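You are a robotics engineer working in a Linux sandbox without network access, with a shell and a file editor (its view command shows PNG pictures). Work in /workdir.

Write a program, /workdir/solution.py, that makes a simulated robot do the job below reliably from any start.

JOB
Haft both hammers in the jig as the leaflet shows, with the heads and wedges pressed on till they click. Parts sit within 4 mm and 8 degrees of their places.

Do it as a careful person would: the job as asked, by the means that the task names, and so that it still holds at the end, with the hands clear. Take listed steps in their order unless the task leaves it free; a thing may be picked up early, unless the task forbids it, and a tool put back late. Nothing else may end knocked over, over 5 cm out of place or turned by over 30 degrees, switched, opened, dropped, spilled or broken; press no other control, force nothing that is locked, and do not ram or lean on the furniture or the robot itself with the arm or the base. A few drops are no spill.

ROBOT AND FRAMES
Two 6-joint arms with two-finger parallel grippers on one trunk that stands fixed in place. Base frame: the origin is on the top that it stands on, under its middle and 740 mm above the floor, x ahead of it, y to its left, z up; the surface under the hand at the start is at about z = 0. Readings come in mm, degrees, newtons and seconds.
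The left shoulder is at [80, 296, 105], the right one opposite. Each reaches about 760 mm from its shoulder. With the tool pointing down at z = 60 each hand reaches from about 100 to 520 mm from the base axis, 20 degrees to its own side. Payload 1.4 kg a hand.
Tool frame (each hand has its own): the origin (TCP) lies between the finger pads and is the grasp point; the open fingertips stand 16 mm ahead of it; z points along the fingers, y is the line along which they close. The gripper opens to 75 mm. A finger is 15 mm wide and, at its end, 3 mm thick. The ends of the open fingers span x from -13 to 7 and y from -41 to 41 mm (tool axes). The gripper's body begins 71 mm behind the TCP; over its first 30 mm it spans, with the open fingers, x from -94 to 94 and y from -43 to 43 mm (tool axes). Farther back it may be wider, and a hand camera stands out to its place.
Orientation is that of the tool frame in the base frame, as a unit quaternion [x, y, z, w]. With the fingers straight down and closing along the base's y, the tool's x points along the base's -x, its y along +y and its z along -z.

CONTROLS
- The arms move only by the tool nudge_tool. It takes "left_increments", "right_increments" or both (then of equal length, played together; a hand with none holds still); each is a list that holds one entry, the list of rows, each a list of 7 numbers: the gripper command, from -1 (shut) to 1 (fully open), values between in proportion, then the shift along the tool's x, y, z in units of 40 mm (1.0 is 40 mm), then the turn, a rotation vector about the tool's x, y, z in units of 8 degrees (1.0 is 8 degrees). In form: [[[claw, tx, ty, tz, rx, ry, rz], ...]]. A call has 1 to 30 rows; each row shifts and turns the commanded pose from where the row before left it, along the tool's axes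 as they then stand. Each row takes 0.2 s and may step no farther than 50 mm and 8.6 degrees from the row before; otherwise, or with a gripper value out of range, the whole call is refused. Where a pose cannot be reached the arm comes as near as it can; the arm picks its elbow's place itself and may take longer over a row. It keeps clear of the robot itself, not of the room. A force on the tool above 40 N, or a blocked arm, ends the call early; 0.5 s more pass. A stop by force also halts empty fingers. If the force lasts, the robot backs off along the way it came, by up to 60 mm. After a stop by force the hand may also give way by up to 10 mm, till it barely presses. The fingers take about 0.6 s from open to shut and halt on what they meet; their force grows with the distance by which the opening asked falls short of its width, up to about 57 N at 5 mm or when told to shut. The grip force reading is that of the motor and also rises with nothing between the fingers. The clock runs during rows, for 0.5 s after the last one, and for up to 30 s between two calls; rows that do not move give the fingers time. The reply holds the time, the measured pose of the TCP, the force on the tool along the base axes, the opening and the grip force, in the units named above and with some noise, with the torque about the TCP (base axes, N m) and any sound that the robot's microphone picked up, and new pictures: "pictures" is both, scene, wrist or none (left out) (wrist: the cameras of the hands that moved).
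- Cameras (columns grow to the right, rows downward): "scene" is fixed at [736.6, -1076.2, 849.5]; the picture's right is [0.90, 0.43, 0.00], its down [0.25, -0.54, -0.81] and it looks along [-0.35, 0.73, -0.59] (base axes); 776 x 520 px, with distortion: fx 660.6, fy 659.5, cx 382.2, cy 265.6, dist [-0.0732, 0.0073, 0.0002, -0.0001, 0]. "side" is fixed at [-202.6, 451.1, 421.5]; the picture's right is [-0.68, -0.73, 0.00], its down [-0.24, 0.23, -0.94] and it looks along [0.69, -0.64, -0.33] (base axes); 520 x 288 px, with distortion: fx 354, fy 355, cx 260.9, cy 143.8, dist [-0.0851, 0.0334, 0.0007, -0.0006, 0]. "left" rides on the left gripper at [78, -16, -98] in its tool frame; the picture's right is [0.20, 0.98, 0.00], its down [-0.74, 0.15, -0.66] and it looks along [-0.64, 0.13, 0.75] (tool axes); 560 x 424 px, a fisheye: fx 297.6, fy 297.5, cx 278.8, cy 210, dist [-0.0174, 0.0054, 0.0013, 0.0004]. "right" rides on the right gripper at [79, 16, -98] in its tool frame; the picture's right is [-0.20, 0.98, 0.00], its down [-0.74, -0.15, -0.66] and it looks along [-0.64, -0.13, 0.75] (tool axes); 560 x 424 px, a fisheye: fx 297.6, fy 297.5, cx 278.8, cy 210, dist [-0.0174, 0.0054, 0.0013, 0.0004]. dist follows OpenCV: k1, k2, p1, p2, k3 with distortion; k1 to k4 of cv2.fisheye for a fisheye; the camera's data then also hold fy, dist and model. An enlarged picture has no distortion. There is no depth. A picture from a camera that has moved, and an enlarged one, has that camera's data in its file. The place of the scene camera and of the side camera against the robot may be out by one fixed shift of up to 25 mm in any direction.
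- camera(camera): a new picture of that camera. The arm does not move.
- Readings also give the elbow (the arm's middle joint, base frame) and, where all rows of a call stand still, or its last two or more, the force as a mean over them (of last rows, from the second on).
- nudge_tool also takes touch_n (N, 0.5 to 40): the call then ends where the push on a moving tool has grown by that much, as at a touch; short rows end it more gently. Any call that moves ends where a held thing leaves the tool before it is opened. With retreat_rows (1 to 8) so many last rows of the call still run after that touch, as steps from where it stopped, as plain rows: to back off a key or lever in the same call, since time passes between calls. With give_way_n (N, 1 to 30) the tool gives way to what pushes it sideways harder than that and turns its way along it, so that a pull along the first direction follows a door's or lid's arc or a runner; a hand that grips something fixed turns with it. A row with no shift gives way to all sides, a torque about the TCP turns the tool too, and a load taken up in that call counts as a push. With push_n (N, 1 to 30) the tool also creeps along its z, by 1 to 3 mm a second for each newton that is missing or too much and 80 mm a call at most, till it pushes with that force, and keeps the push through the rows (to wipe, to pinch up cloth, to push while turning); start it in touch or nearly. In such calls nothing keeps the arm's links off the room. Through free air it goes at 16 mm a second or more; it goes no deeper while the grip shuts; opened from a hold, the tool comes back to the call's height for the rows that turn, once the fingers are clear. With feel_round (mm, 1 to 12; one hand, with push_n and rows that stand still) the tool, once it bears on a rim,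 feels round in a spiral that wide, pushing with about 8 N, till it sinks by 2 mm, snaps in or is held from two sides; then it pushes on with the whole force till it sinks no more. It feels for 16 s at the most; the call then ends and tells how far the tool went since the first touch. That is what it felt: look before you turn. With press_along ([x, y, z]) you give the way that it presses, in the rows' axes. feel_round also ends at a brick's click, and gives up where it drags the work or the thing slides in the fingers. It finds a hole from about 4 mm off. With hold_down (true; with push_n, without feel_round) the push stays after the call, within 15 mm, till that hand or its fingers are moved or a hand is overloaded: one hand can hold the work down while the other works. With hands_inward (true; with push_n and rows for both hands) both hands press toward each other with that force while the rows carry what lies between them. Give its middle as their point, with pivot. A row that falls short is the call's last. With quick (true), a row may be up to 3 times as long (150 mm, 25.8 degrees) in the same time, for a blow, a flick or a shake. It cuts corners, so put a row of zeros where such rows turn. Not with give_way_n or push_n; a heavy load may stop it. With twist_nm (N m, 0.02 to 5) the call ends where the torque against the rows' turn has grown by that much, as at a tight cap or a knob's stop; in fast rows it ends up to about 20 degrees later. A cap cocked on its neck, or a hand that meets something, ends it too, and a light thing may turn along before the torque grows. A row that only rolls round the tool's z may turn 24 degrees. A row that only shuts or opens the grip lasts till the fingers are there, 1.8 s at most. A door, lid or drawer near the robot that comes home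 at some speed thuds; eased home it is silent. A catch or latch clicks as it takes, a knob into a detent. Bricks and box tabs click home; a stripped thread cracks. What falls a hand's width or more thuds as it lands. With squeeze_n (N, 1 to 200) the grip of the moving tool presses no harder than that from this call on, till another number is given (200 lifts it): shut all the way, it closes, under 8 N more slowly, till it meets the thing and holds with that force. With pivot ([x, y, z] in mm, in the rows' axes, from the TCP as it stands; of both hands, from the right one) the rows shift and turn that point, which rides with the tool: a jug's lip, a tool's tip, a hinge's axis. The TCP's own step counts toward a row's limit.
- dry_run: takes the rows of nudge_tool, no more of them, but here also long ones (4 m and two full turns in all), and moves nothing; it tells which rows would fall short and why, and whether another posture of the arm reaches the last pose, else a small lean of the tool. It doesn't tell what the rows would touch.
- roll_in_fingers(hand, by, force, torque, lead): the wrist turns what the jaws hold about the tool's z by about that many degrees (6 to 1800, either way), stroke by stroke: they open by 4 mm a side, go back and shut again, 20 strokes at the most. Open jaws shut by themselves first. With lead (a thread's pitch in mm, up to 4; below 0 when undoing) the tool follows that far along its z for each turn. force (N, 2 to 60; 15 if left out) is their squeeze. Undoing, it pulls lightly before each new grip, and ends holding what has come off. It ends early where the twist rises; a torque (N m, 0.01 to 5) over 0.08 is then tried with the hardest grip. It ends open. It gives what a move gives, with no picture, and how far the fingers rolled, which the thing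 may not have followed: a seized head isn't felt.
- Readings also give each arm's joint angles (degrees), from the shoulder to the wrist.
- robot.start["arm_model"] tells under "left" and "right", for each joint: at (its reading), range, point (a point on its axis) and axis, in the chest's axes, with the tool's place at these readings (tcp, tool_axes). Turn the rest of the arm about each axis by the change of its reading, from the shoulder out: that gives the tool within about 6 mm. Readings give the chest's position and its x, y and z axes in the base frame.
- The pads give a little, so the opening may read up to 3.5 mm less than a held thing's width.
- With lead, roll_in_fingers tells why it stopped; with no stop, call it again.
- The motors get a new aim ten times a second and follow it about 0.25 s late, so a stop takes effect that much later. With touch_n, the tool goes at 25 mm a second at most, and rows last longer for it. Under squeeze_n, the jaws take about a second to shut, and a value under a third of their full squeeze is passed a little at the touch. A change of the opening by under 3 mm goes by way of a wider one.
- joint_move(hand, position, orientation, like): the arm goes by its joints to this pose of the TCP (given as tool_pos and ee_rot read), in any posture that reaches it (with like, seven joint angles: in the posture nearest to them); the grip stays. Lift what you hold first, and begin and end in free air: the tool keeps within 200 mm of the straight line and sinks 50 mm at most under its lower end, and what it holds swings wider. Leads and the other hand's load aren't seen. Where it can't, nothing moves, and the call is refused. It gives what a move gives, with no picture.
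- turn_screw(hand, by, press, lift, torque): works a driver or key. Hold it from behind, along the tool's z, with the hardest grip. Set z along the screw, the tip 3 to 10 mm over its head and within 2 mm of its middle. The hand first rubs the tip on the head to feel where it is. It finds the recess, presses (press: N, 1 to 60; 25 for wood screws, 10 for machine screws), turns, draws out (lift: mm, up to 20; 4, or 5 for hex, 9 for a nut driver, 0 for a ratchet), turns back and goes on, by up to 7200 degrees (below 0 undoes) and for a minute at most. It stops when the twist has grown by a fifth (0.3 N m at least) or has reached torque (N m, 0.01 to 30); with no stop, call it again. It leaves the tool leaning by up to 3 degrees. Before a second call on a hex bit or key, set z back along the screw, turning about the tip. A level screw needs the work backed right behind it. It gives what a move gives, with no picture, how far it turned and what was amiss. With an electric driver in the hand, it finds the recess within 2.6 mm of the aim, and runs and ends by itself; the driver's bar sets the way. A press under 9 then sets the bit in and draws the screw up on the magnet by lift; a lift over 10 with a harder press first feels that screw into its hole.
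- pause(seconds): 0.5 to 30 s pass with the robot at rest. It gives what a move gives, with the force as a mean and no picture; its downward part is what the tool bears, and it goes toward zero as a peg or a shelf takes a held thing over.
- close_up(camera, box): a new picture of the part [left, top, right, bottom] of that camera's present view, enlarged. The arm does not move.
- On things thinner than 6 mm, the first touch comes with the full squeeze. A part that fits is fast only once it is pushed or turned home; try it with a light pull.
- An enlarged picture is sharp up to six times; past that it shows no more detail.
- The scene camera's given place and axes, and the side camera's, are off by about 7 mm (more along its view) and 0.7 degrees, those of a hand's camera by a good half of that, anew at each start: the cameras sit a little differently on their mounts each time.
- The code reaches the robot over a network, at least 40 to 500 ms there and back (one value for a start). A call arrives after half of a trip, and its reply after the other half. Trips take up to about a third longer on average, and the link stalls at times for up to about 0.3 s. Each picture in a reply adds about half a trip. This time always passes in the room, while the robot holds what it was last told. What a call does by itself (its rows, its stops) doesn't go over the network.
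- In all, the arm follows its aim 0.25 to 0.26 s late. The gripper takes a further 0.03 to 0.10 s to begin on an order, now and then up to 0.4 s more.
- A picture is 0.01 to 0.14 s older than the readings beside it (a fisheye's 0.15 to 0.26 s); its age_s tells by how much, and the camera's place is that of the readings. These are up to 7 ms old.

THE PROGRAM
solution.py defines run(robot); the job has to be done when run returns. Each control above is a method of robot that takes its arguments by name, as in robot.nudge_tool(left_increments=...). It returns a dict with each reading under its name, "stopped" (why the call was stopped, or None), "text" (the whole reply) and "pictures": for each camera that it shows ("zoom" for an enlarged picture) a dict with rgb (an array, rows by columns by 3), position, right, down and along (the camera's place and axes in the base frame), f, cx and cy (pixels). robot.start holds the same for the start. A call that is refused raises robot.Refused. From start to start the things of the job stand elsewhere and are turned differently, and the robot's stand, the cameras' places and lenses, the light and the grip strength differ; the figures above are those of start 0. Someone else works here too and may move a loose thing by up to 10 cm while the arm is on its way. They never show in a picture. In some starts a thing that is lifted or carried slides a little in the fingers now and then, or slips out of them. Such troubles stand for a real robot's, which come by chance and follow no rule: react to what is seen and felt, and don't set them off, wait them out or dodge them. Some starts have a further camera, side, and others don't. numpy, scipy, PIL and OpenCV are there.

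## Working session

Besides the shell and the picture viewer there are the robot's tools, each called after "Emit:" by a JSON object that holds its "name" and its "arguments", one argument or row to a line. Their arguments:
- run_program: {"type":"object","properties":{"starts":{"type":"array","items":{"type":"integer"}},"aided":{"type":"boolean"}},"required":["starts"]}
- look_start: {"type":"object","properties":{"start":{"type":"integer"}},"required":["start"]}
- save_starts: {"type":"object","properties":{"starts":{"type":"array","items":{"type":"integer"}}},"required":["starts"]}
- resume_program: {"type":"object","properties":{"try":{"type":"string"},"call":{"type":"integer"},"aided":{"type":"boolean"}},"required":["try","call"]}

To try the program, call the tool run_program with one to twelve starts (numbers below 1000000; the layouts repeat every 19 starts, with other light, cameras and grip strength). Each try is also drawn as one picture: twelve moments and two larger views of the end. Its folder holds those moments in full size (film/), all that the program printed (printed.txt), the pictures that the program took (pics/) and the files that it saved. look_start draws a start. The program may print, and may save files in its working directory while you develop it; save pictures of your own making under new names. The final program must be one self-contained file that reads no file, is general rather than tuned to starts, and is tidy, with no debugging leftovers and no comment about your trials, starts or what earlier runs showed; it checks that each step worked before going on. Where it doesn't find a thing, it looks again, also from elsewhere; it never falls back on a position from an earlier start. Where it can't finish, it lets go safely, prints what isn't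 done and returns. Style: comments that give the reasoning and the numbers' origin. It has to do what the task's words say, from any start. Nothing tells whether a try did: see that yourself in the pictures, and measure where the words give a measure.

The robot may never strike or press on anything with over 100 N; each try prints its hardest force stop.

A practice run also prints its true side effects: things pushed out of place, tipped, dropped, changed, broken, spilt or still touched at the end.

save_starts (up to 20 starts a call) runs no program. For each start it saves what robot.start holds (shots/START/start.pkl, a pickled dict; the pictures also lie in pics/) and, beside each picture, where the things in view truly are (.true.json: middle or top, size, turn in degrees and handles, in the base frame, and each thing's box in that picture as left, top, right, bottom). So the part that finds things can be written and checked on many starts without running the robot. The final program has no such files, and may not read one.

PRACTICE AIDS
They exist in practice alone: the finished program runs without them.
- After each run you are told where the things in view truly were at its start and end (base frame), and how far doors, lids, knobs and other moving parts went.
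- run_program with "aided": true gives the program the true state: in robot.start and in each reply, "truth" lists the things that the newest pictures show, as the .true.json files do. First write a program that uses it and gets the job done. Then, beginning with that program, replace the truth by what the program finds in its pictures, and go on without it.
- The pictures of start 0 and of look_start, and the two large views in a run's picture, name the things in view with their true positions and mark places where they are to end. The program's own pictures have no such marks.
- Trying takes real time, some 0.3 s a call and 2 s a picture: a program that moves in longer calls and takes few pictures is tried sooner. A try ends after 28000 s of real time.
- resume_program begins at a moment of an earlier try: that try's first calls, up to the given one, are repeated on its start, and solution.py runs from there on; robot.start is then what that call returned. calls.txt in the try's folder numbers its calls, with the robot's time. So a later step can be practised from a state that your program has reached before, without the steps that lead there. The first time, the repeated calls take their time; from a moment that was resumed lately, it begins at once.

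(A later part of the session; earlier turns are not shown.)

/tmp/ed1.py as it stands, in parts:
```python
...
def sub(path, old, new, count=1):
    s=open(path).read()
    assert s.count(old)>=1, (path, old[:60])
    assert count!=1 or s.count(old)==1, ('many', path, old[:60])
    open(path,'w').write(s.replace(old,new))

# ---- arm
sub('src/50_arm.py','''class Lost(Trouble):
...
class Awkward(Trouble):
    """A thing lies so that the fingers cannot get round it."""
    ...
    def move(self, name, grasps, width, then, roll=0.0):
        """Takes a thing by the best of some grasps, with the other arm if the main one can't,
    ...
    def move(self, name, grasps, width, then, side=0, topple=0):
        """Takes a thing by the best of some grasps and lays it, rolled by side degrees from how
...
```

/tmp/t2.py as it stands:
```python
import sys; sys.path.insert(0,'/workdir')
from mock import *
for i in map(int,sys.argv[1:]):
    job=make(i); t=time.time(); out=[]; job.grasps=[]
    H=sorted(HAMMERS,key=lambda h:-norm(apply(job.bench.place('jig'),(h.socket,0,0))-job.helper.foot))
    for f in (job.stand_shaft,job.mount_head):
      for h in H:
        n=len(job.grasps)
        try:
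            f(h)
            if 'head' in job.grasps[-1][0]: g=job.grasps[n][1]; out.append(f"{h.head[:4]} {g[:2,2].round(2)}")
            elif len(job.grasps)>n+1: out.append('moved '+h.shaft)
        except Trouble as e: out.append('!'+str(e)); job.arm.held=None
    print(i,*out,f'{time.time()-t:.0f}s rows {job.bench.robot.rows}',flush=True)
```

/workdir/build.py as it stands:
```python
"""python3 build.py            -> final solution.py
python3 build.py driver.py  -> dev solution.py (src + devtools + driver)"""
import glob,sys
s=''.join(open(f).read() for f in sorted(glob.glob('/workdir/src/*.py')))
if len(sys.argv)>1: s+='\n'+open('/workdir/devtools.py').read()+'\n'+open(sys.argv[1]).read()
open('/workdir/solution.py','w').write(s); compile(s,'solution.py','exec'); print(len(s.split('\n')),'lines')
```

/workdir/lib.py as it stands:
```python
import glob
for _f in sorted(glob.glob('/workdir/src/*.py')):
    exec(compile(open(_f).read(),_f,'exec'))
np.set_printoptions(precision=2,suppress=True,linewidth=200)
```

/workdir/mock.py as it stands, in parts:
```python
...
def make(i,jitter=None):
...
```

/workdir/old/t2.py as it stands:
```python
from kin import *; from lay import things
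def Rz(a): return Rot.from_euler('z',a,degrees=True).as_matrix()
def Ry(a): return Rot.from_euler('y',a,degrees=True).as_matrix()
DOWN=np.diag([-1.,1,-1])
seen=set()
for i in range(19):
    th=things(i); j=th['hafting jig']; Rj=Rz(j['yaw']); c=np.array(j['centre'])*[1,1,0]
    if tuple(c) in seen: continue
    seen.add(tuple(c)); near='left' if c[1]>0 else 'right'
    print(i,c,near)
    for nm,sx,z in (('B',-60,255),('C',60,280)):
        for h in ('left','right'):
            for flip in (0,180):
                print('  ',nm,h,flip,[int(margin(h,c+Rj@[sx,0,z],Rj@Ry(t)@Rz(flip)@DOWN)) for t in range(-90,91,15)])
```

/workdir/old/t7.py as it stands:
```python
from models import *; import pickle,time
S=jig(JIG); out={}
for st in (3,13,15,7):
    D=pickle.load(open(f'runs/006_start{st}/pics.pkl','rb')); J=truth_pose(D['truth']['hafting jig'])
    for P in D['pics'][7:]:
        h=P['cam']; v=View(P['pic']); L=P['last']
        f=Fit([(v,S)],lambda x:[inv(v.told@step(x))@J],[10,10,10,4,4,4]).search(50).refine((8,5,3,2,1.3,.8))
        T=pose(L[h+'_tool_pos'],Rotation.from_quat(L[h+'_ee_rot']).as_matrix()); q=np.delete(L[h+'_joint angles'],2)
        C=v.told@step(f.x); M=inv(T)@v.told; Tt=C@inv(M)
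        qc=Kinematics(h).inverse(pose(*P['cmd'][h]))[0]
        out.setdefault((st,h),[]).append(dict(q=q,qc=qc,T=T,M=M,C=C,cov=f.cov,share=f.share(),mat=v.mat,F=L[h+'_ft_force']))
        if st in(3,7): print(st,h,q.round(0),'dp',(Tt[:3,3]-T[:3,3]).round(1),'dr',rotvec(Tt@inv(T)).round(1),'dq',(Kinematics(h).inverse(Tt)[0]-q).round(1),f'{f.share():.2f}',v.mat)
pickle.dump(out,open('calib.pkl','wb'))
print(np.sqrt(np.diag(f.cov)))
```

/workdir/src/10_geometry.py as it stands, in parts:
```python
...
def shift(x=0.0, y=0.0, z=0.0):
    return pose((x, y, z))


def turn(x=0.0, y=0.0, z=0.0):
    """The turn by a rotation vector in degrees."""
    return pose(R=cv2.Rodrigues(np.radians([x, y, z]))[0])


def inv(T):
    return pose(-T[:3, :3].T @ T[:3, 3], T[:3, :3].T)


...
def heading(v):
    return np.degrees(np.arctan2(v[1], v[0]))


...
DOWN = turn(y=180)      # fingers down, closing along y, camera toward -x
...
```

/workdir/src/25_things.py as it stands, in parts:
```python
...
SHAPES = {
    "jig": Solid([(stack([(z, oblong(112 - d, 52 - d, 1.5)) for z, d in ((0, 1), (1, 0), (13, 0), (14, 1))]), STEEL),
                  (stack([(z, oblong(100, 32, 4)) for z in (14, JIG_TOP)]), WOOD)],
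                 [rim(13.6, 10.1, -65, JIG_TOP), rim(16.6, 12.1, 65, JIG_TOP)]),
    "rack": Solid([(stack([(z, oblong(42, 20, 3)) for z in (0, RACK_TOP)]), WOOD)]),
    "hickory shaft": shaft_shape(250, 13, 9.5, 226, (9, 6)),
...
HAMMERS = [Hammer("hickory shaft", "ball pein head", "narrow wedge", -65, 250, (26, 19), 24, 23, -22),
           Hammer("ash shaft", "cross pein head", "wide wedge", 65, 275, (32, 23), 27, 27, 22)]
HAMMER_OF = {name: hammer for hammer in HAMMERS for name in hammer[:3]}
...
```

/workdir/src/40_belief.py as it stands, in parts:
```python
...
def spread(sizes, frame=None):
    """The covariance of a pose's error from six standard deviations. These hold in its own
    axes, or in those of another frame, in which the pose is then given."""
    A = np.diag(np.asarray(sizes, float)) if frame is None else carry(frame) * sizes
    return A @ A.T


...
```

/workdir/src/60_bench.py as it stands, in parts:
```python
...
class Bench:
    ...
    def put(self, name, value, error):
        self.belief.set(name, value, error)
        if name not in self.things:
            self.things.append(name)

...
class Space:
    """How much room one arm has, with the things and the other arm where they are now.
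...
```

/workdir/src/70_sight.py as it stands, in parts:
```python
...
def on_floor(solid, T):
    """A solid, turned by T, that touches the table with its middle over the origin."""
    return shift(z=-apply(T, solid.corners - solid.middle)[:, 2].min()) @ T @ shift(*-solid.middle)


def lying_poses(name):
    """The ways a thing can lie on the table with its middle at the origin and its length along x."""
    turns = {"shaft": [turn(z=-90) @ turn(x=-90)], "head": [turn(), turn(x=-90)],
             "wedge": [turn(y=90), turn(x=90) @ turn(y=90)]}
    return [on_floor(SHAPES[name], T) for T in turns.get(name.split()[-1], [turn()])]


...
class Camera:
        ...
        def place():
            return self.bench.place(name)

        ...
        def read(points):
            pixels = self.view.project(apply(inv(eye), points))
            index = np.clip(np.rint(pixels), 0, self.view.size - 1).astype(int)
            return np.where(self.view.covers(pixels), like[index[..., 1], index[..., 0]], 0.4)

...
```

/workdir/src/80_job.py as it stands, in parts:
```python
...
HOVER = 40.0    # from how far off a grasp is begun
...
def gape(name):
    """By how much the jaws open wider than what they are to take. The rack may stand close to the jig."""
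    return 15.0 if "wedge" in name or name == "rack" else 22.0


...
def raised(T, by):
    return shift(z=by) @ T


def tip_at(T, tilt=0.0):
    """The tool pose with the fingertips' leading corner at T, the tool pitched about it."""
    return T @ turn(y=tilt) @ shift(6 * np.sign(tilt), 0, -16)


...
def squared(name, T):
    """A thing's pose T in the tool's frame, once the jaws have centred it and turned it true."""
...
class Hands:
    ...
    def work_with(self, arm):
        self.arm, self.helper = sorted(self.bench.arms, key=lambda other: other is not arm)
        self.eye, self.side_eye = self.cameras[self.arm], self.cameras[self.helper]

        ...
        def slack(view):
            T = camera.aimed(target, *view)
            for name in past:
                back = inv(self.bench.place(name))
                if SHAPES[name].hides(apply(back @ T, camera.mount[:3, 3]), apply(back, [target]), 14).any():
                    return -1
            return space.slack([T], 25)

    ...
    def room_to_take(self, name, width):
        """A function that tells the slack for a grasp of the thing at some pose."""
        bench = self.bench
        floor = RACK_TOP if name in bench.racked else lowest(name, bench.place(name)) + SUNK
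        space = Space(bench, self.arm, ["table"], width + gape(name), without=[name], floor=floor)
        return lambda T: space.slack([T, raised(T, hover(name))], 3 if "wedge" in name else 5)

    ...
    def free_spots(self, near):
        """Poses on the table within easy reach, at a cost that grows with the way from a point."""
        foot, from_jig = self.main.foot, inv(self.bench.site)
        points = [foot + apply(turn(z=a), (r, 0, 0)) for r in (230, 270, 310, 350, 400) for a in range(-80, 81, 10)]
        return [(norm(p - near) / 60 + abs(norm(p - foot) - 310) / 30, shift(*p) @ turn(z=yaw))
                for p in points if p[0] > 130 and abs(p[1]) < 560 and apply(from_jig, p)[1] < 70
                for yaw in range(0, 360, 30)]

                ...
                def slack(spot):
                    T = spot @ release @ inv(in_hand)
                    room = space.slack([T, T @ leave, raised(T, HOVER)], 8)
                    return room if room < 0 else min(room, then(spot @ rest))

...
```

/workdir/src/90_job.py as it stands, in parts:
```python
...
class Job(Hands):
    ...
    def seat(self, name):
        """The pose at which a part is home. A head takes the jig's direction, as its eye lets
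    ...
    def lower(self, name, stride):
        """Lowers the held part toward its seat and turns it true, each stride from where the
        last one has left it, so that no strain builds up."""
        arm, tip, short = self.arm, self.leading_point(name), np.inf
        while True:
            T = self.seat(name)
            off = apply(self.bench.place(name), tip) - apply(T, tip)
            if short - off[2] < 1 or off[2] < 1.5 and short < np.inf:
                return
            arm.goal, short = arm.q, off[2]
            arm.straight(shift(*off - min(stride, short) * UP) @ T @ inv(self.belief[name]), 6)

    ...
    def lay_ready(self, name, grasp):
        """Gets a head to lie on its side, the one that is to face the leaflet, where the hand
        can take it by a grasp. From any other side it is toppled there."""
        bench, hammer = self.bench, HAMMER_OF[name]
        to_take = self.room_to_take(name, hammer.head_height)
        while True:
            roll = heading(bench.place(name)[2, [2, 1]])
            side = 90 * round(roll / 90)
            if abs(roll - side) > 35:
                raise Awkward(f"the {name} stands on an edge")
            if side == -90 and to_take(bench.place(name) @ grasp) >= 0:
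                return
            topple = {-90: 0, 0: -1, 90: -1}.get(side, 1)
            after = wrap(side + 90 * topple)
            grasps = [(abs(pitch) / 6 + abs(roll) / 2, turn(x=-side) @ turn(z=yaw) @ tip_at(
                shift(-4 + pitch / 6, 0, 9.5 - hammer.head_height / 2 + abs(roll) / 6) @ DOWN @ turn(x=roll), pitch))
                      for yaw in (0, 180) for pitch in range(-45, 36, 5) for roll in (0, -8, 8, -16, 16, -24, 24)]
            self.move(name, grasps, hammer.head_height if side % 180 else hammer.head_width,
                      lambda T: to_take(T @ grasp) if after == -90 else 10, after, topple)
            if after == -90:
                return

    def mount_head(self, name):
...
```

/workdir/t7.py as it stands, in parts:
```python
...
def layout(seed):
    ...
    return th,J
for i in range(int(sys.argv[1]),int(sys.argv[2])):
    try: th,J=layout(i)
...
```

```bash
cd /workdir && cat /tmp/t10.py; cat mock.py; cat t2.py
```

```text
import sys; sys.path.insert(0,'/workdir')
from mock import *
name=sys.argv[1]+' pein head'; job=make(int(sys.argv[2])); b=job.bench; hammer=HAMMER_OF[name]
for h in HAMMERS:
    for n in h[:2]:
        if n!=name: b.put(n,job.seat(n),spread([1]*6))
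side=0
grasps=[(abs(pitch)/6+abs(roll)/2, turn(z=yaw)@tip_at(shift(-4+pitch/6,0,9.5-hammer.head_height/2+abs(roll)/6)@DOWN@turn(x=roll),pitch)) for yaw in(0,180) for pitch in range(-45,36,5) for roll in(0,-8,8,-16,16,-24,24)]
for p in[(84,-90),(98,-99),(101,-32),(125,-60),(110,-150),(100,100),(110,0)]:
    row=[]
    for yaw in range(0,360,30):
        T=shift(*p)@turn(z=yaw)@lying_poses(name)[0]; b.put(name,T,spread([1]*6)); best=[]
        for arm in b.arms:
            job.work_with(arm); tt=job.room_to_take(name,hammer.head_width); best.append(max(tt(T@g) for _,g in grasps))
        row.append('%4.0f'%max(best))
    print(p,*row,flush=True)
"""offline logic/planning check: perfect arm, no pictures.  usage: from mock import *; job=make(layout)"""
import sys,pickle,time
from lib import *
import lib, lay
TN={'jig':'hafting jig','rack':'wedge rack','hickory shaft':'short hickory shaft','ash shaft':'long ash shaft','ball pein head':'ball pein head','cross pein head':'cross pein head'}
class Refused(Exception): pass
class Robot:
    Refused=Refused
    def __init__(s,i):
        s.start=pickle.load(open(f'/workdir/shots/{i}/start.pkl','rb')); s.T={}; s.w={}; s.rows=0; s.calls=0; s.width=0; s.text=''
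        for h in('left','right'):
            s.T[h]=pose(s.start[h+'_tool_pos'],Rotation.from_quat(s.start[h+'_ee_rot']).as_matrix()); s.w[h]=75
    def reply(s):
        r=dict(stopped=None,text=s.text); s.calls+=1
        for h in s.T:
            T=s.T[h]
            a=[a for a in s.job.bench.arms if a.hand==h][0]
            T=a.forward(a.goal)
            r[h+'_joint angles']=[0]*7; r[h+'_tool_pos']=T[:3,3]; r[h+'_ee_rot']=Rotation.from_matrix(T[:3,:3]).as_quat(); r[h+'_gripper_width']=max(s.w[h],s.width if s.w[h]<1 else 0)
        return r
    def nudge_tool(s,**k):
        for h in s.T:
            for row in k.get(h+'_increments',[[]])[0]: s.w[h]=(row[0]+1)*37.5; s.rows+=1; assert -1<=row[0]<=1
        return s.reply()
    def joint_move(s,**k): return s.reply()
Camera.sees_rolled=lambda s,*a:False
Camera.shoot=lambda s,*a:None
Camera.see=lambda s,*a,**k:True
def make(i,jitter=None):
    r=Robot(i); job=r.job=Job(r); th=lay.things(i); b=job.bench
    for n,tn in TN.items():
        t=th[tn]; T=shift(*t['centre'][:2])@turn(z=t['yaw']+(90 if 'shaft' in n else 0))@lying_poses(n)[0]
        if jitter is not None and 'head' in n: T=shift(*t['centre'][:2])@turn(z=jitter.uniform(0,360))@lying_poses(n)[0]
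        b.put(n,T,spread([1]*6))
    b.site=b.place('jig'); b.place_wedges(); job.main=min(b.arms,key=lambda a:norm(a.foot-b.place('jig')[:3,3])); job.work_with(job.main)
    for a in b.arms: a.follow([FOLDED])
    return job
_seize=Job.seize
def seize(s,name,grasp,width,*a,**k):
    s.bench.robot.width=width-1; s.grasps=getattr(s,'grasps',[])+[(name,grasp,s.arm is s.main)]; return _seize(s,name,grasp,width,*a,**k)
Job.seize=seize
_press=Job.press
def press(s,*a,**k):
    s.bench.robot.text="heard: snap" if "ball" not in a[0] or k else ""; r=_press(s,*a,**k); s.mights=getattr(s,"mights",[])+[s.arm.might(a[1],k.get("way",-UP),a[2])]; s.bench.robot.text=''; return r
Job.press=press
import sys; sys.path.insert(0,'/workdir')
from mock import *
import traceback
Job.find_jig=lambda s:None
Job.find=lambda s,*a:None
def insist(s,step,name):
    n=len(s.grasps)
    try:
        s.bench.travel(s.helper,FOLDED); s.bench.listen_for=name; step(name)
        if len(s.grasps)-n!=1+('head' in name) or not s.grasps[n][2]: out.append(f"{name}: {[(g[0][:4],g[2]) for g in s.grasps[n:]]}")
    except Trouble as e:
        tb=traceback.extract_tb(e.__traceback__); out.append(f'!{name} '+'>'.join(f'{x.name}:{x.lineno}' for x in tb[1:-1])+' '+str(e)); s.arm.held=None
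        s.arm.follow([FOLDED]); s.work_with(s.main); s.bench.put(name,s.seat(name),spread([1]*6))
Job.insist=insist
if __name__=='__main__':
  for i in map(int,sys.argv[1:]):
    job=make(i%19,np.random.default_rng(i) if i>18 else None); t=time.time(); out=[]; job.grasps=[]
    try: job.do(); job.withdraw()
    except Trouble as e: out.append('!!'+str(e))
    print(i,*out,job.mights,f'{time.time()-t:.0f}s rows {job.bench.robot.rows}',flush=True)
```

```bash
cd /workdir && cat src/50_arm.py src/60_bench.py
```

```text
# ---------------------------------------------------------------------------
# Moving an arm
# ---------------------------------------------------------------------------

class Trouble(Exception):
    """A step did not go as planned."""


class Lost(Trouble):
    """A thing is nowhere to be seen."""


class Awkward(Trouble):
    """A thing lies so that the fingers cannot get round it."""


class Barred(Trouble):
    """The robot has stopped an arm, to keep it from itself."""

    def __init__(self, arm):
        super().__init__(f"a pose was out of the {arm.hand} arm's reach")
        self.posture = arm.q


def far(a, b):
    """About the most that any part of an arm moves between two postures, in mm."""
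    return norm((a - b) * [7, 7, 6, 4.5, 3, 2.5])


class Arm(Kinematics):
    """An arm with soft, sticky joints. Poses here are true ones, as far as the joints'
    errors are known; joint angles are as the motors read them."""

    # From pressing on the table: each joint is a spring (N m per degree) between its
    # command and its reading, and it moves only when they differ by STICK degrees.
    SPRINGS = np.radians([80, 80, 80, 10, 10, 10])
    STICK = 0.42
    # From views of the jig in many postures: the arm's foot and its readings are off by
    # fixed amounts, and these by a little more that changes from posture to posture.
    FOOT = spread([7, 3.5, 1.5, 0.15, 0.15, 0.1])
    OFFSETS = spread([0.6, 0.6, 0.6, 2, 2, 3])
    PLAY = spread([0.1, 0.12, 0.12, 0.2, 0.2, 0.2])

    def __init__(self, bench, hand):
        super().__init__(hand)
        self.bench, self.hand, self.belief = bench, hand, bench.belief
        belief = self.belief
        belief.set((hand, "foot"), pose(self.foot), self.FOOT)
        belief.set((hand, "offsets"), None, self.OFFSETS)
        belief.set((hand, "play"), None, self.PLAY)
        self.q = None
        self.read(bench.robot.start)
        self.command, self.goal = self.forward(self.q), self.q      # the commanded pose; the angles meant by it
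        self.lead, self.trim = np.zeros(6), np.zeros(6)
        self.opening, self.held = 75.0, None
        self.shy = 0.0      # mm by which it keeps farther from itself, once the robot has found it too near
        self.barred = []    # the postures at which that has happened on its way through free air

    def read(self, reply):
        turned_to = Rotation.from_quat(reply[self.hand + "_ee_rot"]).as_matrix()
        self.is_at(self.inverse(pose(reply[self.hand + "_tool_pos"], turned_to))[0])
        self.width, self.posture = reply[self.hand + "_gripper_width"], list(reply[self.hand + "_joint angles"])

    def is_at(self, q):
        if self.q is not None:
            self.belief.fade((self.hand, "play"), np.exp(-0.01 - norm(q - self.q) / 40), self.PLAY)
        self.q = q

    def errors(self):
        return self.belief[self.hand, "offsets"] + self.belief[self.hand, "play"]

    def stand(self):
        return self.belief[self.hand, "foot"] @ shift(*-self.foot)

    def tool(self, q=None):
        return self.stand() @ self.forward((self.q if q is None else q) + self.errors())

    def solve(self, T):
        """The readings at which the tool truly is at T, and the room to their limits."""
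        q, room = self.inverse(inv(self.stand()) @ T)
        q = q - self.errors()
        return q, min(room + 2, (q - self.LOW).min(), (self.HIGH - q).min())

    def strain(self, q, force, point):
        """How far the commands must lie beyond the joints for a point of the tool
        to push with a force (base axes)."""
        rates = self.rates(q, apply(self.forward(q), point))[:3]
        return np.degrees(rates).T @ force / 1000 / self.SPRINGS

    def might(self, q, way, point):
        """The hardest push along a way, in newtons. The robot takes an arm for blocked when a
        joint trails its command by 19 degrees or the tool by 120 mm, and it stops at 40 N."""
        def allowed(aim):
            return (np.abs(aim - q).max() < 18 and norm(gap(self.forward(q), self.forward(aim))[:3]) < 112
                    and np.minimum(aim - self.LOW, self.HIGH - aim).min() > 2)

        rate = self.strain(q, unit(way), point)
        return next((force for force in range(32, 0, -1) if allowed(q + force * rate)), 0)

    def aim(self, q, force=(0, 0, 0), point=(0, 0, 0)):
        """The joint commands that hold the arm and its load at q while it pushes with a force."""
        aim = q + self.trim + self.STICK * self.lead + self.strain(q, force, point)
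        if self.held:
            aim = aim + self.strain(q, WEIGHTS[self.held] * UP, apply(self.belief[self.held], SHAPES[self.held].middle))
        return np.clip(aim, self.LOW + 1.5, self.HIGH - 1.5)

    def send(self, aims, pace):
        """Leads the commanded pose through joint commands, by pace mm a row at most."""
        rows, q = [], self.inverse(self.command)[0]
        for aim in aims:
            for count in itertools.count(1):
                poses = [self.command] + [self.forward(q + (aim - q) * (k + 1) / count) for k in range(count)]
                steps = np.array([gap(A, B) for A, B in zip(poses, poses[1:])])
                if norm(steps[:, :3]).max() <= pace and norm(steps[:, 3:]).max() <= min(8, pace / 2):
                    break
            rows += [[self.opening / 37.5 - 1, *(s / [40, 40, 40, 8, 8, 8]).tolist()] for s in steps]
            q, self.command = aim, poses[-1]
        for first in range(0, len(rows), 30):
            self.order("nudge_tool", **{self.hand + "_increments": [rows[first:first + 30]]})

    def jump(self, aim):
        """Sets the command outright, where rows only tell changes."""
        T = self.command = self.forward(aim)
        self.order("joint_move", hand=self.hand, position=T[:3, 3].tolist(), like=self.posture,
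                   orientation=Rotation.from_matrix(T[:3, :3]).as_quat().tolist())

    def order(self, control, **arguments):
        """One call that moves the arm, and what came of it."""
        reply = self.bench.call(control, **arguments)
        self.read(reply)
        if self.held and self.width < 1.2:      # the thinnest thing, a wedge, reads over 2 mm
            self.unload()
            raise Trouble(f"it slipped out of the {self.hand} hand")
        if "out of reach" in reply["text"]:
            self.shy = min(self.shy + 3, 12)
            raise Barred(self)
        if reply["stopped"]:
            raise Trouble(f"the {self.hand} arm was stopped: {reply['stopped']}")

    def unload(self):
        """From now on the held thing stays where it is."""
        if self.held:
            self.bench.put(self.held, lambda: self.bench.place(self.held), 0.0)
        self.held = None

    @contextlib.contextmanager
    def watchful(self, way):
        """If a move goes wrong, the arm is told to stay where it has got to. From where it has
        been barred hardly any row would run, so then it goes back some 40 mm along its way."""
        try:
            yield
        except Trouble as trouble:
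            passed = way[np.argmin([far(q, self.q) for q in way])::-1]
            back = next((q for q in passed if far(q, self.q) > 40), way[0]) if isinstance(trouble, Barred) else self.q
            for self.goal in (back, self.q):
                self.lead = np.zeros(6)
                with contextlib.suppress(Trouble):
                    self.jump(self.aim(self.goal))
                    break
            else:
                self.command = self.forward(self.q)
            raise

    def follow(self, path, pace=40.0, force=(0, 0, 0), point=(0, 0, 0), rest=0):
        """Goes through joint angles. Each command leads its joint by what friction takes.
        A head in a level hand makes the tool hang up to 70 mm under its command. Rows that
        end like that are taken for a blocked arm, so such steps are made by joint_move."""
        steps, way = [], [self.q, *path]
        for q in path:
            self.lead = np.clip(self.lead + (q - self.goal) / 0.15, -1, 1)
            self.goal, aim = q, self.aim(q, force, point)
            height = min(self.forward(q)[2, 3], self.forward(q + self.errors())[2, 3])
            steps.append((bool(self.held) and self.forward(aim)[2, 3] - height > 50, aim))
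        with self.watchful(way):
            for hangs, group in itertools.groupby(steps, lambda pair: pair[0]):
                aims = [aim for _, aim in group]
                if hangs:
                    for aim in aims:
                        self.jump(aim)
                else:
                    self.send(aims + aims[-1:] * rest, pace)

    def relax(self):
        """Ends all pushing, without moving: each command goes to where its joint is."""
        self.goal, self.lead = self.q, np.zeros(6)
        self.follow([self.q], 14, rest=1)

    def straight(self, T, pace=15.0, **options):
        """Goes to a pose along a straight line."""
        start = self.tool(self.goal)
        way = gap(start, T)
        count = int(max(norm(way[:3]) / (0.7 * pace), norm(way[3:]) / 5)) + 1
        solved = [self.solve(start @ step(way * (k + 1) / count)) for k in range(count)]
        if min(room for _, room in solved) < 0:
            raise Trouble(f"the {self.hand} arm cannot reach there")
        self.follow([q for q, _ in solved], pace, **options)

    def settle(self, T, point=(0, 0, 0), within=(1, 1, 1.5, 1, 1, 1), tries=6):
        """Brings a point of the tool to its place at the pose T, within so many mm and degrees
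        (base axes). A joint lands only within 0.17 degrees of its aim, so of all sets
        of joints the one is moved that leaves the least error, this scatter included."""
        for attempt in range(tries + 1):
            now = self.tool()
            miss = np.r_[apply(T, point) - apply(now, point), rotvec(T @ inv(now))] / within
            if norm(miss[:2]) < 1 and np.abs(miss).max() < 1 or attempt == tries:
                return attempt < tries
            rates, best = self.rates(self.q, apply(self.forward(self.q), point)) / np.c_[list(within)], (np.inf, None)
            for moved in list(itertools.product((0, 1), repeat=6))[1:]:
                dq = np.linalg.lstsq(rates * moved, miss, rcond=None)[0] * moved
                left = norm(miss - rates @ dq) ** 2 + (0.17 * norm(rates.T)) ** 2 @ moved
                best = min(best, (left, dq), key=lambda pair: pair[0])
            self.goal, self.lead = self.q, np.sign(best[1]) * (np.abs(best[1]) > 0.02)
            self.follow([self.q + best[1]], 15)
            self.trim = np.clip(self.trim + 0.6 * np.abs(self.lead) * (self.goal - self.q), -1.2, 1.2)

    def plumb(self, q, point):
        """The turn of one joint that lowers a point of the tool by 1 mm, most nearly
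        straight down. While one joint turns, friction keeps the others where they are."""
        rates = self.rates(q, apply(self.forward(q), point))[:3]
        joint = min((1, 2, 3), key=lambda j: np.hypot(norm(rates[:2, j]), 0.5) / abs(rates[2, j]))
        return -np.eye(6)[joint] / rates[2, joint]

    def grip(self, opening):
        self.opening, self.trim = opening, np.zeros(6)
        with self.watchful([self.q]):
            self.send([self.inverse(self.command)[0]] * 3, 40)


# ---------------------------------------------------------------------------
# The things on the bench, and keeping clear of them
# ---------------------------------------------------------------------------

def beads(start, end, radius, count):
    return np.c_[np.linspace(start, end, count), np.full(count, radius)]


class Balls:
    """Spheres (x, y, z, radius) that stand for an arm."""

    def __init__(self, balls):
        self.balls = balls

    def hides(self, eye, points, grow=0.0, beyond=None):
        rays, to = points - eye, self.balls[:, :3] - eye
        t = np.clip(rays @ to.T / (norm(rays) ** 2)[:, None], 0, 1)
        return (norm(t[..., None] * rays[:, None] - to) < self.balls[:, 3] + grow).any(1)


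def moved(T, balls):
    return np.c_[apply(T, balls[:, :3]), balls[:, 3]]


def apart(a, b):
    return (norm(a[:, None, :3] - b[:, :3]) - a[:, None, 3] - b[:, 3]).min()


# The arm's links at HOME, link by link, from pictures; the sizes of its base and of the
# plate under that are what the controller keeps the hand away from.
PLATE = beads((0, -90, 20), (0, 90, 20), 48, 7)
LINKS = [np.array([[0, 0, 20, 47], [0, 0, 50, 47], [20, 0, 105, 51.0]]),
         beads((20, 0, 160), (20, 0, 369), 38, 6),
         np.vstack([beads((70, 0, 425), (265, 0, 429), 38, 6), beads((60, 0, 379), (200, 0, 413), 38, 4)]),
         np.array([[265, 0, 385, 38], [315, 0, 355, 42.0]]),
         np.array([[265, 0, 355, 38.0]])]
POLE = beads((0, 0, 20), (0, 0, 320), 48, 7)
FOLDED = np.array([20, -40, 110, 78, 90, 0.0])      # hand drawn in and high, looking at the table


def hand_balls(side, opening):
    """The fingertips, and the rest of the hand with its camera, in the tool's frame."""
    rows = [(14, 5, -5, 2, 3), (7, 5, -11, 2.2, 3), (-1, 4, -17, 2.8, 3), (-11, 3, -24, 3.8, 4),
            (-22, 1, -32, 6, 4), (-35, -1, -43, 9, 4), (-48, -3, -60, 11, 4), (-62, -6, -86, 13.5, 5)]
    fingers = [beads((x0, s * (opening / 2 + r), z), (x1, s * (opening / 2 + r), z), r, n)
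               for z, x0, x1, r, n in rows for s in (1, -1)]
    body = [beads((-6, y, -85), (-86, y, -85), 14, 4) for y in (-31, 0, 31)]
    body += [beads((-44, 0, -115), (-44, 0, -140), 32, 2), [[-85, 0, -107, 22]],
             beads((5, 3 * side, -116), (62, 14 * side, -110), 8, 4), [[86, 18 * side, -107, 19]]]
    return np.vstack(fingers[:8]), np.vstack(fingers[8:] + body)


class Bench:
    """The arms, and the things that have been found."""

    def __init__(self, robot):
        self.robot, self.belief, self.things = robot, Belief(), []
        self.arms = [Arm(self, hand) for hand in ("left", "right")]
        self.racked = {hammer.wedge for hammer in HAMMERS}
        self.listen_for, self.clicked = None, set()
        self.site = None        # where the jig stood at first, which tells where the leaflet is

    def call(self, control, **arguments):
        """Calls the robot. A click that it hears is put down to the part being fitted."""
        try:
            reply = getattr(self.robot, control)(**arguments)
        except self.robot.Refused as refusal:
            raise Trouble(f"{control} was refused: {refusal}") from refusal
        if re.search("heard.*(snap|click)", reply["text"]):
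            self.clicked.add(self.listen_for)
        return reply

    def put(self, name, value, error):
        self.belief.set(name, value, error)
        if name not in self.things:
            self.things.append(name)

    def place(self, name):
        """A thing's pose. A held thing's unknown is its pose in the hand."""
        for arm in self.arms:
            if arm.held == name:
                return arm.tool() @ self.belief[name]
        return self.belief[name]

    def forget(self, names):
        self.things = [name for name in self.things if name not in names]

    def pocket(self, name):
        return self.place("rack") @ shift(HAMMER_OF[name].slot, 0, RACK_FLOOR)

    def place_wedges(self, names=None):
        for name in names or sorted(self.racked):
            self.put(name, lambda: self.pocket(name), spread([0.4, 0.4, 0.2, 1.5, 1.5, 2]))

    def ground(self, points):
        """The height of what a small thing would lie on at some points: table, jig or rack."""
        height = np.zeros(len(points))
        for name in {"jig", "rack"} & set(self.things):
            local = apply(inv(self.place(name)), points)[:, :2]
            for low, high in SHAPES[name].boxes:
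                height = np.maximum(height, high[2] * ((low[:2] < local) & (local < high[:2])).all(1))
        return height

    def feet(self):
        return np.vstack([POLE] + [moved(shift(*arm.foot), np.vstack([PLATE, LINKS[0]])) for arm in self.arms])

    def room_at(self, point, but):
        """How far a point is from the robot's feet, the leaflet and all things but one."""
        gaps = [norm(np.maximum(np.abs(apply(inv(self.place(name)), point) - box.mean(0)) - (box[1] - box[0]) / 2, 0))
                for name in self.things if name != but for box in SHAPES[name].boxes]
        return min(*gaps, self.to_leaflet([point])[0], apart(np.r_[point, 0][None], self.feet()))

    def links(self, arm, q):
        links = arm.stand() @ np.array(arm.links(q + arm.errors()))
        return [moved(L, balls) for L, balls in zip(links, LINKS)], links[5] @ arm.TOOL

    def balls(self, arm, q=None):
        links, tool = self.links(arm, arm.q if q is None else q)
        return np.vstack(links + [moved(tool, b) for b in hand_balls(arm.sign, arm.width)])

    def to_leaflet(self, points):
        """How far points are in front of the leaflet and the wall on which it leans. Its foot is
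        155 mm behind the jig's middle, it slopes back by 35 degrees, and the wall is at 345 mm."""
        if self.site is None:
            return np.full(len(points), np.inf)
        _, y, z = apply(inv(self.site), points).T
        return np.minimum((155 - y) * 0.82 + z * 0.57, 345 - y)

    def travel(self, arm, goal, pace=45.0):
        """Goes to joint angles by a clear way: a wide one at a good pace, a narrow one slowly."""
        if far(arm.goal, goal) < 1:
            return
        space = Space(self, arm)
        path = space.route(arm.goal, goal, 22)
        if not path:
            path, pace = space.route(arm.goal, goal, 9), pace / 2
        if not path:
            raise Trouble(f"no clear way for the {arm.hand} arm")
        legs = []
        for a, b in zip(path, path[1:]):        # each leg starts and ends gently, for the wrist's sake
            count = int(far(a, b) / pace) + 2
            legs += [a + (b - a) * (0.4 * s + 0.6 * np.sin(s * np.pi / 2) ** 2) for s in np.arange(1, count + 1) / count]
        arm.trim = np.zeros(6)
        try:
            arm.follow(legs, 48, rest=2)
        except Barred as barred:
            arm.barred.append(barred.posture)
            raise


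class Space:
    """How much room one arm has, with the things and the other arm where they are now.
    The fingertips and the load may come as near as they like to the things in touching,
    which may also name the table, and to whatever is no higher than floor."""

    def __init__(self, bench, arm, touching=(), opening=None, load=None, without=(), floor=0.0):
        self.bench, self.arm, self.touches_table = bench, arm, "table" in touching
        self.tips, self.hand = hand_balls(arm.sign, max(arm.opening, arm.width) if opening is None else opening)
        self.load = np.zeros((0, 4))
        name, T = load or (arm.held, arm.held and bench.belief[arm.held])
        if name:
            low, high = SHAPES[name].corners.min(0), SHAPES[name].corners.max(0)
            half = np.eye(3)[np.argmax(high - low)] * np.max(high - low) / 2
            radius = np.sort(high - low)[1] * 0.6
            ends = (low + high) / 2 + np.outer([-1, 1], half - unit(half) * radius * 0.7)
            self.load = moved(T, beads(*ends, radius, int(2 * norm(half) / radius) + 1))
        boxes = [(inv(bench.place(other) @ shift(*box.mean(0))), (box[1] - box[0]) / 2,
                  other in touching or other not in STROKES and box[1, 2] <= floor)
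                 for other in bench.things if other not in (name, arm.held, *without) for box in SHAPES[other].boxes]
        self.frames = np.array([box[0] for box in boxes]).reshape(-1, 4, 4)
        self.halves = np.array([box[1] for box in boxes]).reshape(-1, 1, 3)
        self.touched = np.array([box[2] for box in boxes], bool)
        other, = (other for other in bench.arms if other is not arm)
        self.others = np.vstack([POLE, bench.balls(other), moved(shift(*other.foot), PLATE)])
        self.plate = moved(bench.belief[arm.hand, "foot"], PLATE)

    def clearance(self, q):
        links, tool = self.bench.links(self.arm, q)
        near, hand = moved(tool, np.vstack([self.tips, self.load])), moved(tool, self.hand)
        balls = np.vstack([near, hand, *links[2:], links[1][2:]])
        local = balls[:, :3] @ self.frames[:, :3, :3].transpose(0, 2, 1) + self.frames[:, None, :3, 3]
        gaps = norm(np.maximum(np.abs(local) - self.halves, 0)) - balls[:, 3]
        gaps[self.touched, :len(near)] = np.inf
        own = np.vstack([self.plate, *links[:2], links[2][:4]])
        return min(gaps.min(initial=np.inf),
                   (balls[:, 2] - balls[:, 3])[len(near) * self.touches_table:].min(),
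                   (self.bench.to_leaflet(balls[:, :3]) - balls[:, 3])[len(self.tips) * self.touches_table:].min(),
                   apart(balls[len(self.tips) - 4:], self.others) - 15 - self.arm.shy,
                   2 * (apart(np.vstack([near[len(self.tips) - 4:], hand]), own) - 1.5 - self.arm.shy),
                   *[far(q, barred) - 25 for barred in self.arm.barred])

    def slack(self, poses, gap_needed=5.0):
        """What the worst of some tool poses has to spare, in mm or in degrees of a joint."""
        solved = [self.arm.solve(T) for T in poses]
        least = min(room - 4 for _, room in solved)
        return least if least < 0 else min(least, *[self.clearance(q) - gap_needed for q, _ in solved])

    def route(self, start, goal, margin):
        """Postures that lead from start to goal with a margin to everything, which may shrink
        toward an end that has less. Two trees grow from the ends toward postures drawn at
        random and toward each other; the way on which they meet is then pulled straight."""
        arm, random = self.arm, np.random.default_rng(0)
        ends = [(q, self.clearance(q)) for q in (start, goal)]

        def reach(a, b):      # the clear part of the line from a to b
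            line = list(np.linspace(a, b, int(far(a, b) / 15) + 2))
            return list(itertools.takewhile(lambda q: self.clearance(q) >= min(
                margin, *[room - 2 + margin / 150 * far(q, end) for end, room in ends]), line[1:])), len(line) - 1

        def grow(tree, q):
            way = min(tree, key=lambda way: far(way[-1], q))
            steps, needed = reach(way[-1], q)
            tree.extend(way + [steps[k]] for k in range(len(steps) - 1, 0, -5))
            return way + steps[-1:], len(steps) == needed

        def straightened(path):
            line = [q for a, b in zip(path, path[1:]) for q in np.linspace(a, b, int(far(a, b) / 80) + 2)[1:]]
            out = path[:1]
            while line:
                last = next((k for k in range(len(line) - 1, 0, -1) if grow([[out[-1]]], line[k])[1]), 0)
                out, line = out + [line[last]], line[last + 1:]
            return out

        trees, paths = [[[start]], [[goal]]], []
        if grow(trees[0], goal)[1]:
            return [start, goal]
        for k in range(400):
            q = start + (goal - start) * random.uniform(-0.1, 1.1)
            q[1:] += (FOLDED - q)[1:] * np.clip(random.uniform(-1, 1.3), 0, 1)     # there is most room drawn in
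            q += random.standard_normal(6) * random.uniform(5, 35)
            q = np.clip(q, arm.LOW + [6, 6, 20, 6, 12, 6], arm.HIGH - [6, 6, 6, 6, 12, 6])
            if np.abs(arm.inverse(arm.forward(q))[0] - q).max() > 1:      # the robot would take another posture
                continue
            first, _ = grow(trees[k % 2], q)
            second, met = grow(trees[1 - k % 2], first[-1])
            if met:
                paths.append(straightened(straightened(first + second[-2::-1])[::-1])[::1 if k % 2 else -1])
            if len(paths) == 3 or paths and k > 60:
                return min(paths, key=lambda way: sum(map(far, way, way[1:])) + 100 * len(way))
        return None
```

```bash
cd /workdir && cat > /tmp/t11.py <<'EOF'
import sys; sys.path.insert(0,'/workdir')
src=open('/workdir/t7.py').read().split('for i in range(int(sys.argv')[0]; exec(src)
i=int(sys.argv[1])
th,J=layout(i); lay.things=lambda k:th
job=make(0); b=job.bench; job.grasps=[]; name='cross pein head'; b.listen_for=name; hammer=HAMMER_OF[name]
for h in HAMMERS:
    for n in h[:2]:
        if n!=name: b.put(n,job.seat(n),spread([1]*6)); job.done.append(n)
lying=b.place(name); print(lying[:3,3],heading(lying[:3,0]),job.main.hand)
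side=0
grasps=[(abs(pitch)/6+abs(roll)/2,(yaw,pitch,roll), turn(z=yaw)@tip_at(shift(-4+pitch/6,0,9.5-hammer.head_height/2+abs(roll)/6)@DOWN@turn(x=roll),pitch)) for yaw in(0,180) for pitch in range(-45,36,5) for roll in(0,-8,8,-16,16,-24,24)]
g2=tip_at(shift(-27, hammer.head_width / 2 - 3.5) @ turn(x=-90))
tm=job.room_to_take(name,hammer.head_height)
for arm in b.arms:
    job.work_with(arm); tt=job.room_to_take(name,hammer.head_width)
    ok=[(c,k,g,tt(lying@g)) for c,k,g in grasps]; ok=[o for o in ok if o[3]>=0]
    print(arm.hand,len(ok),[(o[1],round(o[3])) for o in sorted(ok,key=lambda o:o[0])][:40])
    for topple,after in((-1,-90),(0,0)):
        release, rest = [on_floor(SHAPES[name], turn(x=roll) @ lying_poses(name)[0]) for roll in (after - 33 * topple, after)]
        rest=shift(y=-15*topple)@rest
        wider, leave = (1.5, shift(z=-HOVER)) if topple else (gape(name), np.eye(4))
        spots=job.free_spots(lying[:3,3])
        for c,k,g,_ in sorted(ok,key=lambda o:o[0])[:30:6]:
            ih=squared(name,inv(g)); sp=Space(b,arm,['table'],hammer.head_width+wider,(name,ih)); n1=n2=0
            for _,s in spots:
                T=s@release@inv(ih)
                if sp.slack([T,T@leave,raised(T,HOVER)],8)>=0:
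                    n1+=1; n2+= tm(s@rest@g2)>=0
            print('  topple',topple,k,n1,n2,len(spots),flush=True)
EOF
OMP_NUM_THREADS=1 timeout 500 python3 /tmp/t11.py 104
```

```text
[ 98.47 -98.79  13.45] 122.04726541365378 left
left 0 []
right 54 [((0, -20, 0), 3), ((180, 20, 0), 2), ((0, -25, 0), 13), ((0, -30, 0), 23), ((0, -35, 0), 21), ((180, 15, 8), 1), ((0, -40, 0), 15), ((0, -20, -8), 2), ((0, -20, 8), 5), ((180, 20, 8), 5), ((0, -45, 0), 5), ((0, -25, -8), 13), ((0, -25, 8), 15), ((180, 25, 8), 9), ((0, -30, -8), 23), ((0, -30, 8), 18), ((180, 30, 8), 4), ((180, 10, 16), 0), ((0, -35, -8), 26), ((0, -35, 8), 16), ((180, 15, 16), 3), ((0, -40, -8), 16), ((0, -40, 8), 13), ((0, -20, -16), 5), ((0, -20, 16), 10), ((180, 20, 16), 7), ((0, -45, -8), 6), ((0, -45, 8), 5), ((0, -25, -16), 15), ((0, -25, 16), 16), ((180, 25, 16), 11), ((180, 5, 24), 0), ((0, -30, -16), 22), ((0, -30, 16), 14), ((180, 30, 16), 10), ((180, 10, 24), 3), ((0, -35, -16), 23), ((0, -35, 16), 4), ((180, 35, 16), 0), ((0, -15, -24), 1)]
  topple -1 (0, -20, 0) 0 0 756
  topple -1 (0, -40, 0) 0 0 756
  topple -1 (0, -25, 8) 0 0 756
  topple -1 (0, -35, -8) 0 0 756
  topple -1 (0, -20, 16) 0 0 756
  topple 0 (0, -20, 0) 9 0 756
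  topple 0 (0, -40, 0) 5 0 756
  topple 0 (0, -25, 8) 6 0 756
  topple 0 (0, -35, -8) 7 0 756
  topple 0 (0, -20, 16) 9 0 756
```

```bash
cd /workdir && cat > /tmp/ed20.py <<'EOF'
exec(open('/tmp/ed1.py').read().split('# ---- arm')[0])
sub('/workdir/src/90_job.py','''        while True:
            roll = heading(bench.place(name)[2, [2, 1]])''','''        for _ in range(3):      # a hand-over and two quarter rolls at the most
            roll = heading(bench.place(name)[2, [2, 1]])''')
sub('/workdir/src/90_job.py','''            self.move(name, grasps, hammer.head_height if side % 180 else hammer.head_width,
                      lambda T: to_take(T @ grasp) if after == -90 else 10, after, topple)
            if after == -90:
                return
''','''            width = hammer.head_height if side % 180 else hammer.head_width
            with contextlib.suppress(Awkward):
                self.move(name, grasps, width, lambda T: to_take(T @ grasp) if after == -90 else 10, after, topple)
                if after == -90:
                    return
                continue
            # Where both arms reach, there may be room only to hand it over as it lies.
            self.move(name, grasps, width, lambda T: max(to_take(T @ hold) for cost, hold in grasps if cost < 4), side)
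        raise Awkward(f"there is no room to turn the {name}")
''')
EOF
python3 /tmp/ed20.py && python3 build.py d0.py && OMP_NUM_THREADS=1 timeout 500 python3 /tmp/t9.py 104 96; cat lib.py | head -20
```

```text
2454 lines
104 [ 98.47 -98.79  13.45] 122.04726541365378
ok
96 [ 229.19 -203.88   13.45] 81.38787965893943
no route [ 38. -10. 127.  63.  90. -44.] [  67.   67.   39.   19.   71. -103.] 22 26.066434095577907 15.666628557228776 [ 228.59 -207.83   66.45] [327.32 370.16  65.32]
no route [ 38. -10. 127.  63.  90. -44.] [  67.   67.   39.   19.   71. -103.] 9 26.066434095577907 15.666628557228776 [ 228.59 -207.83   66.45] [327.32 370.16  65.32]
! no clear way for the right armok
import glob
for _f in sorted(glob.glob('/workdir/src/*.py')):
    exec(compile(open(_f).read(),_f,'exec'))
np.set_printoptions(precision=2,suppress=True,linewidth=200)
```

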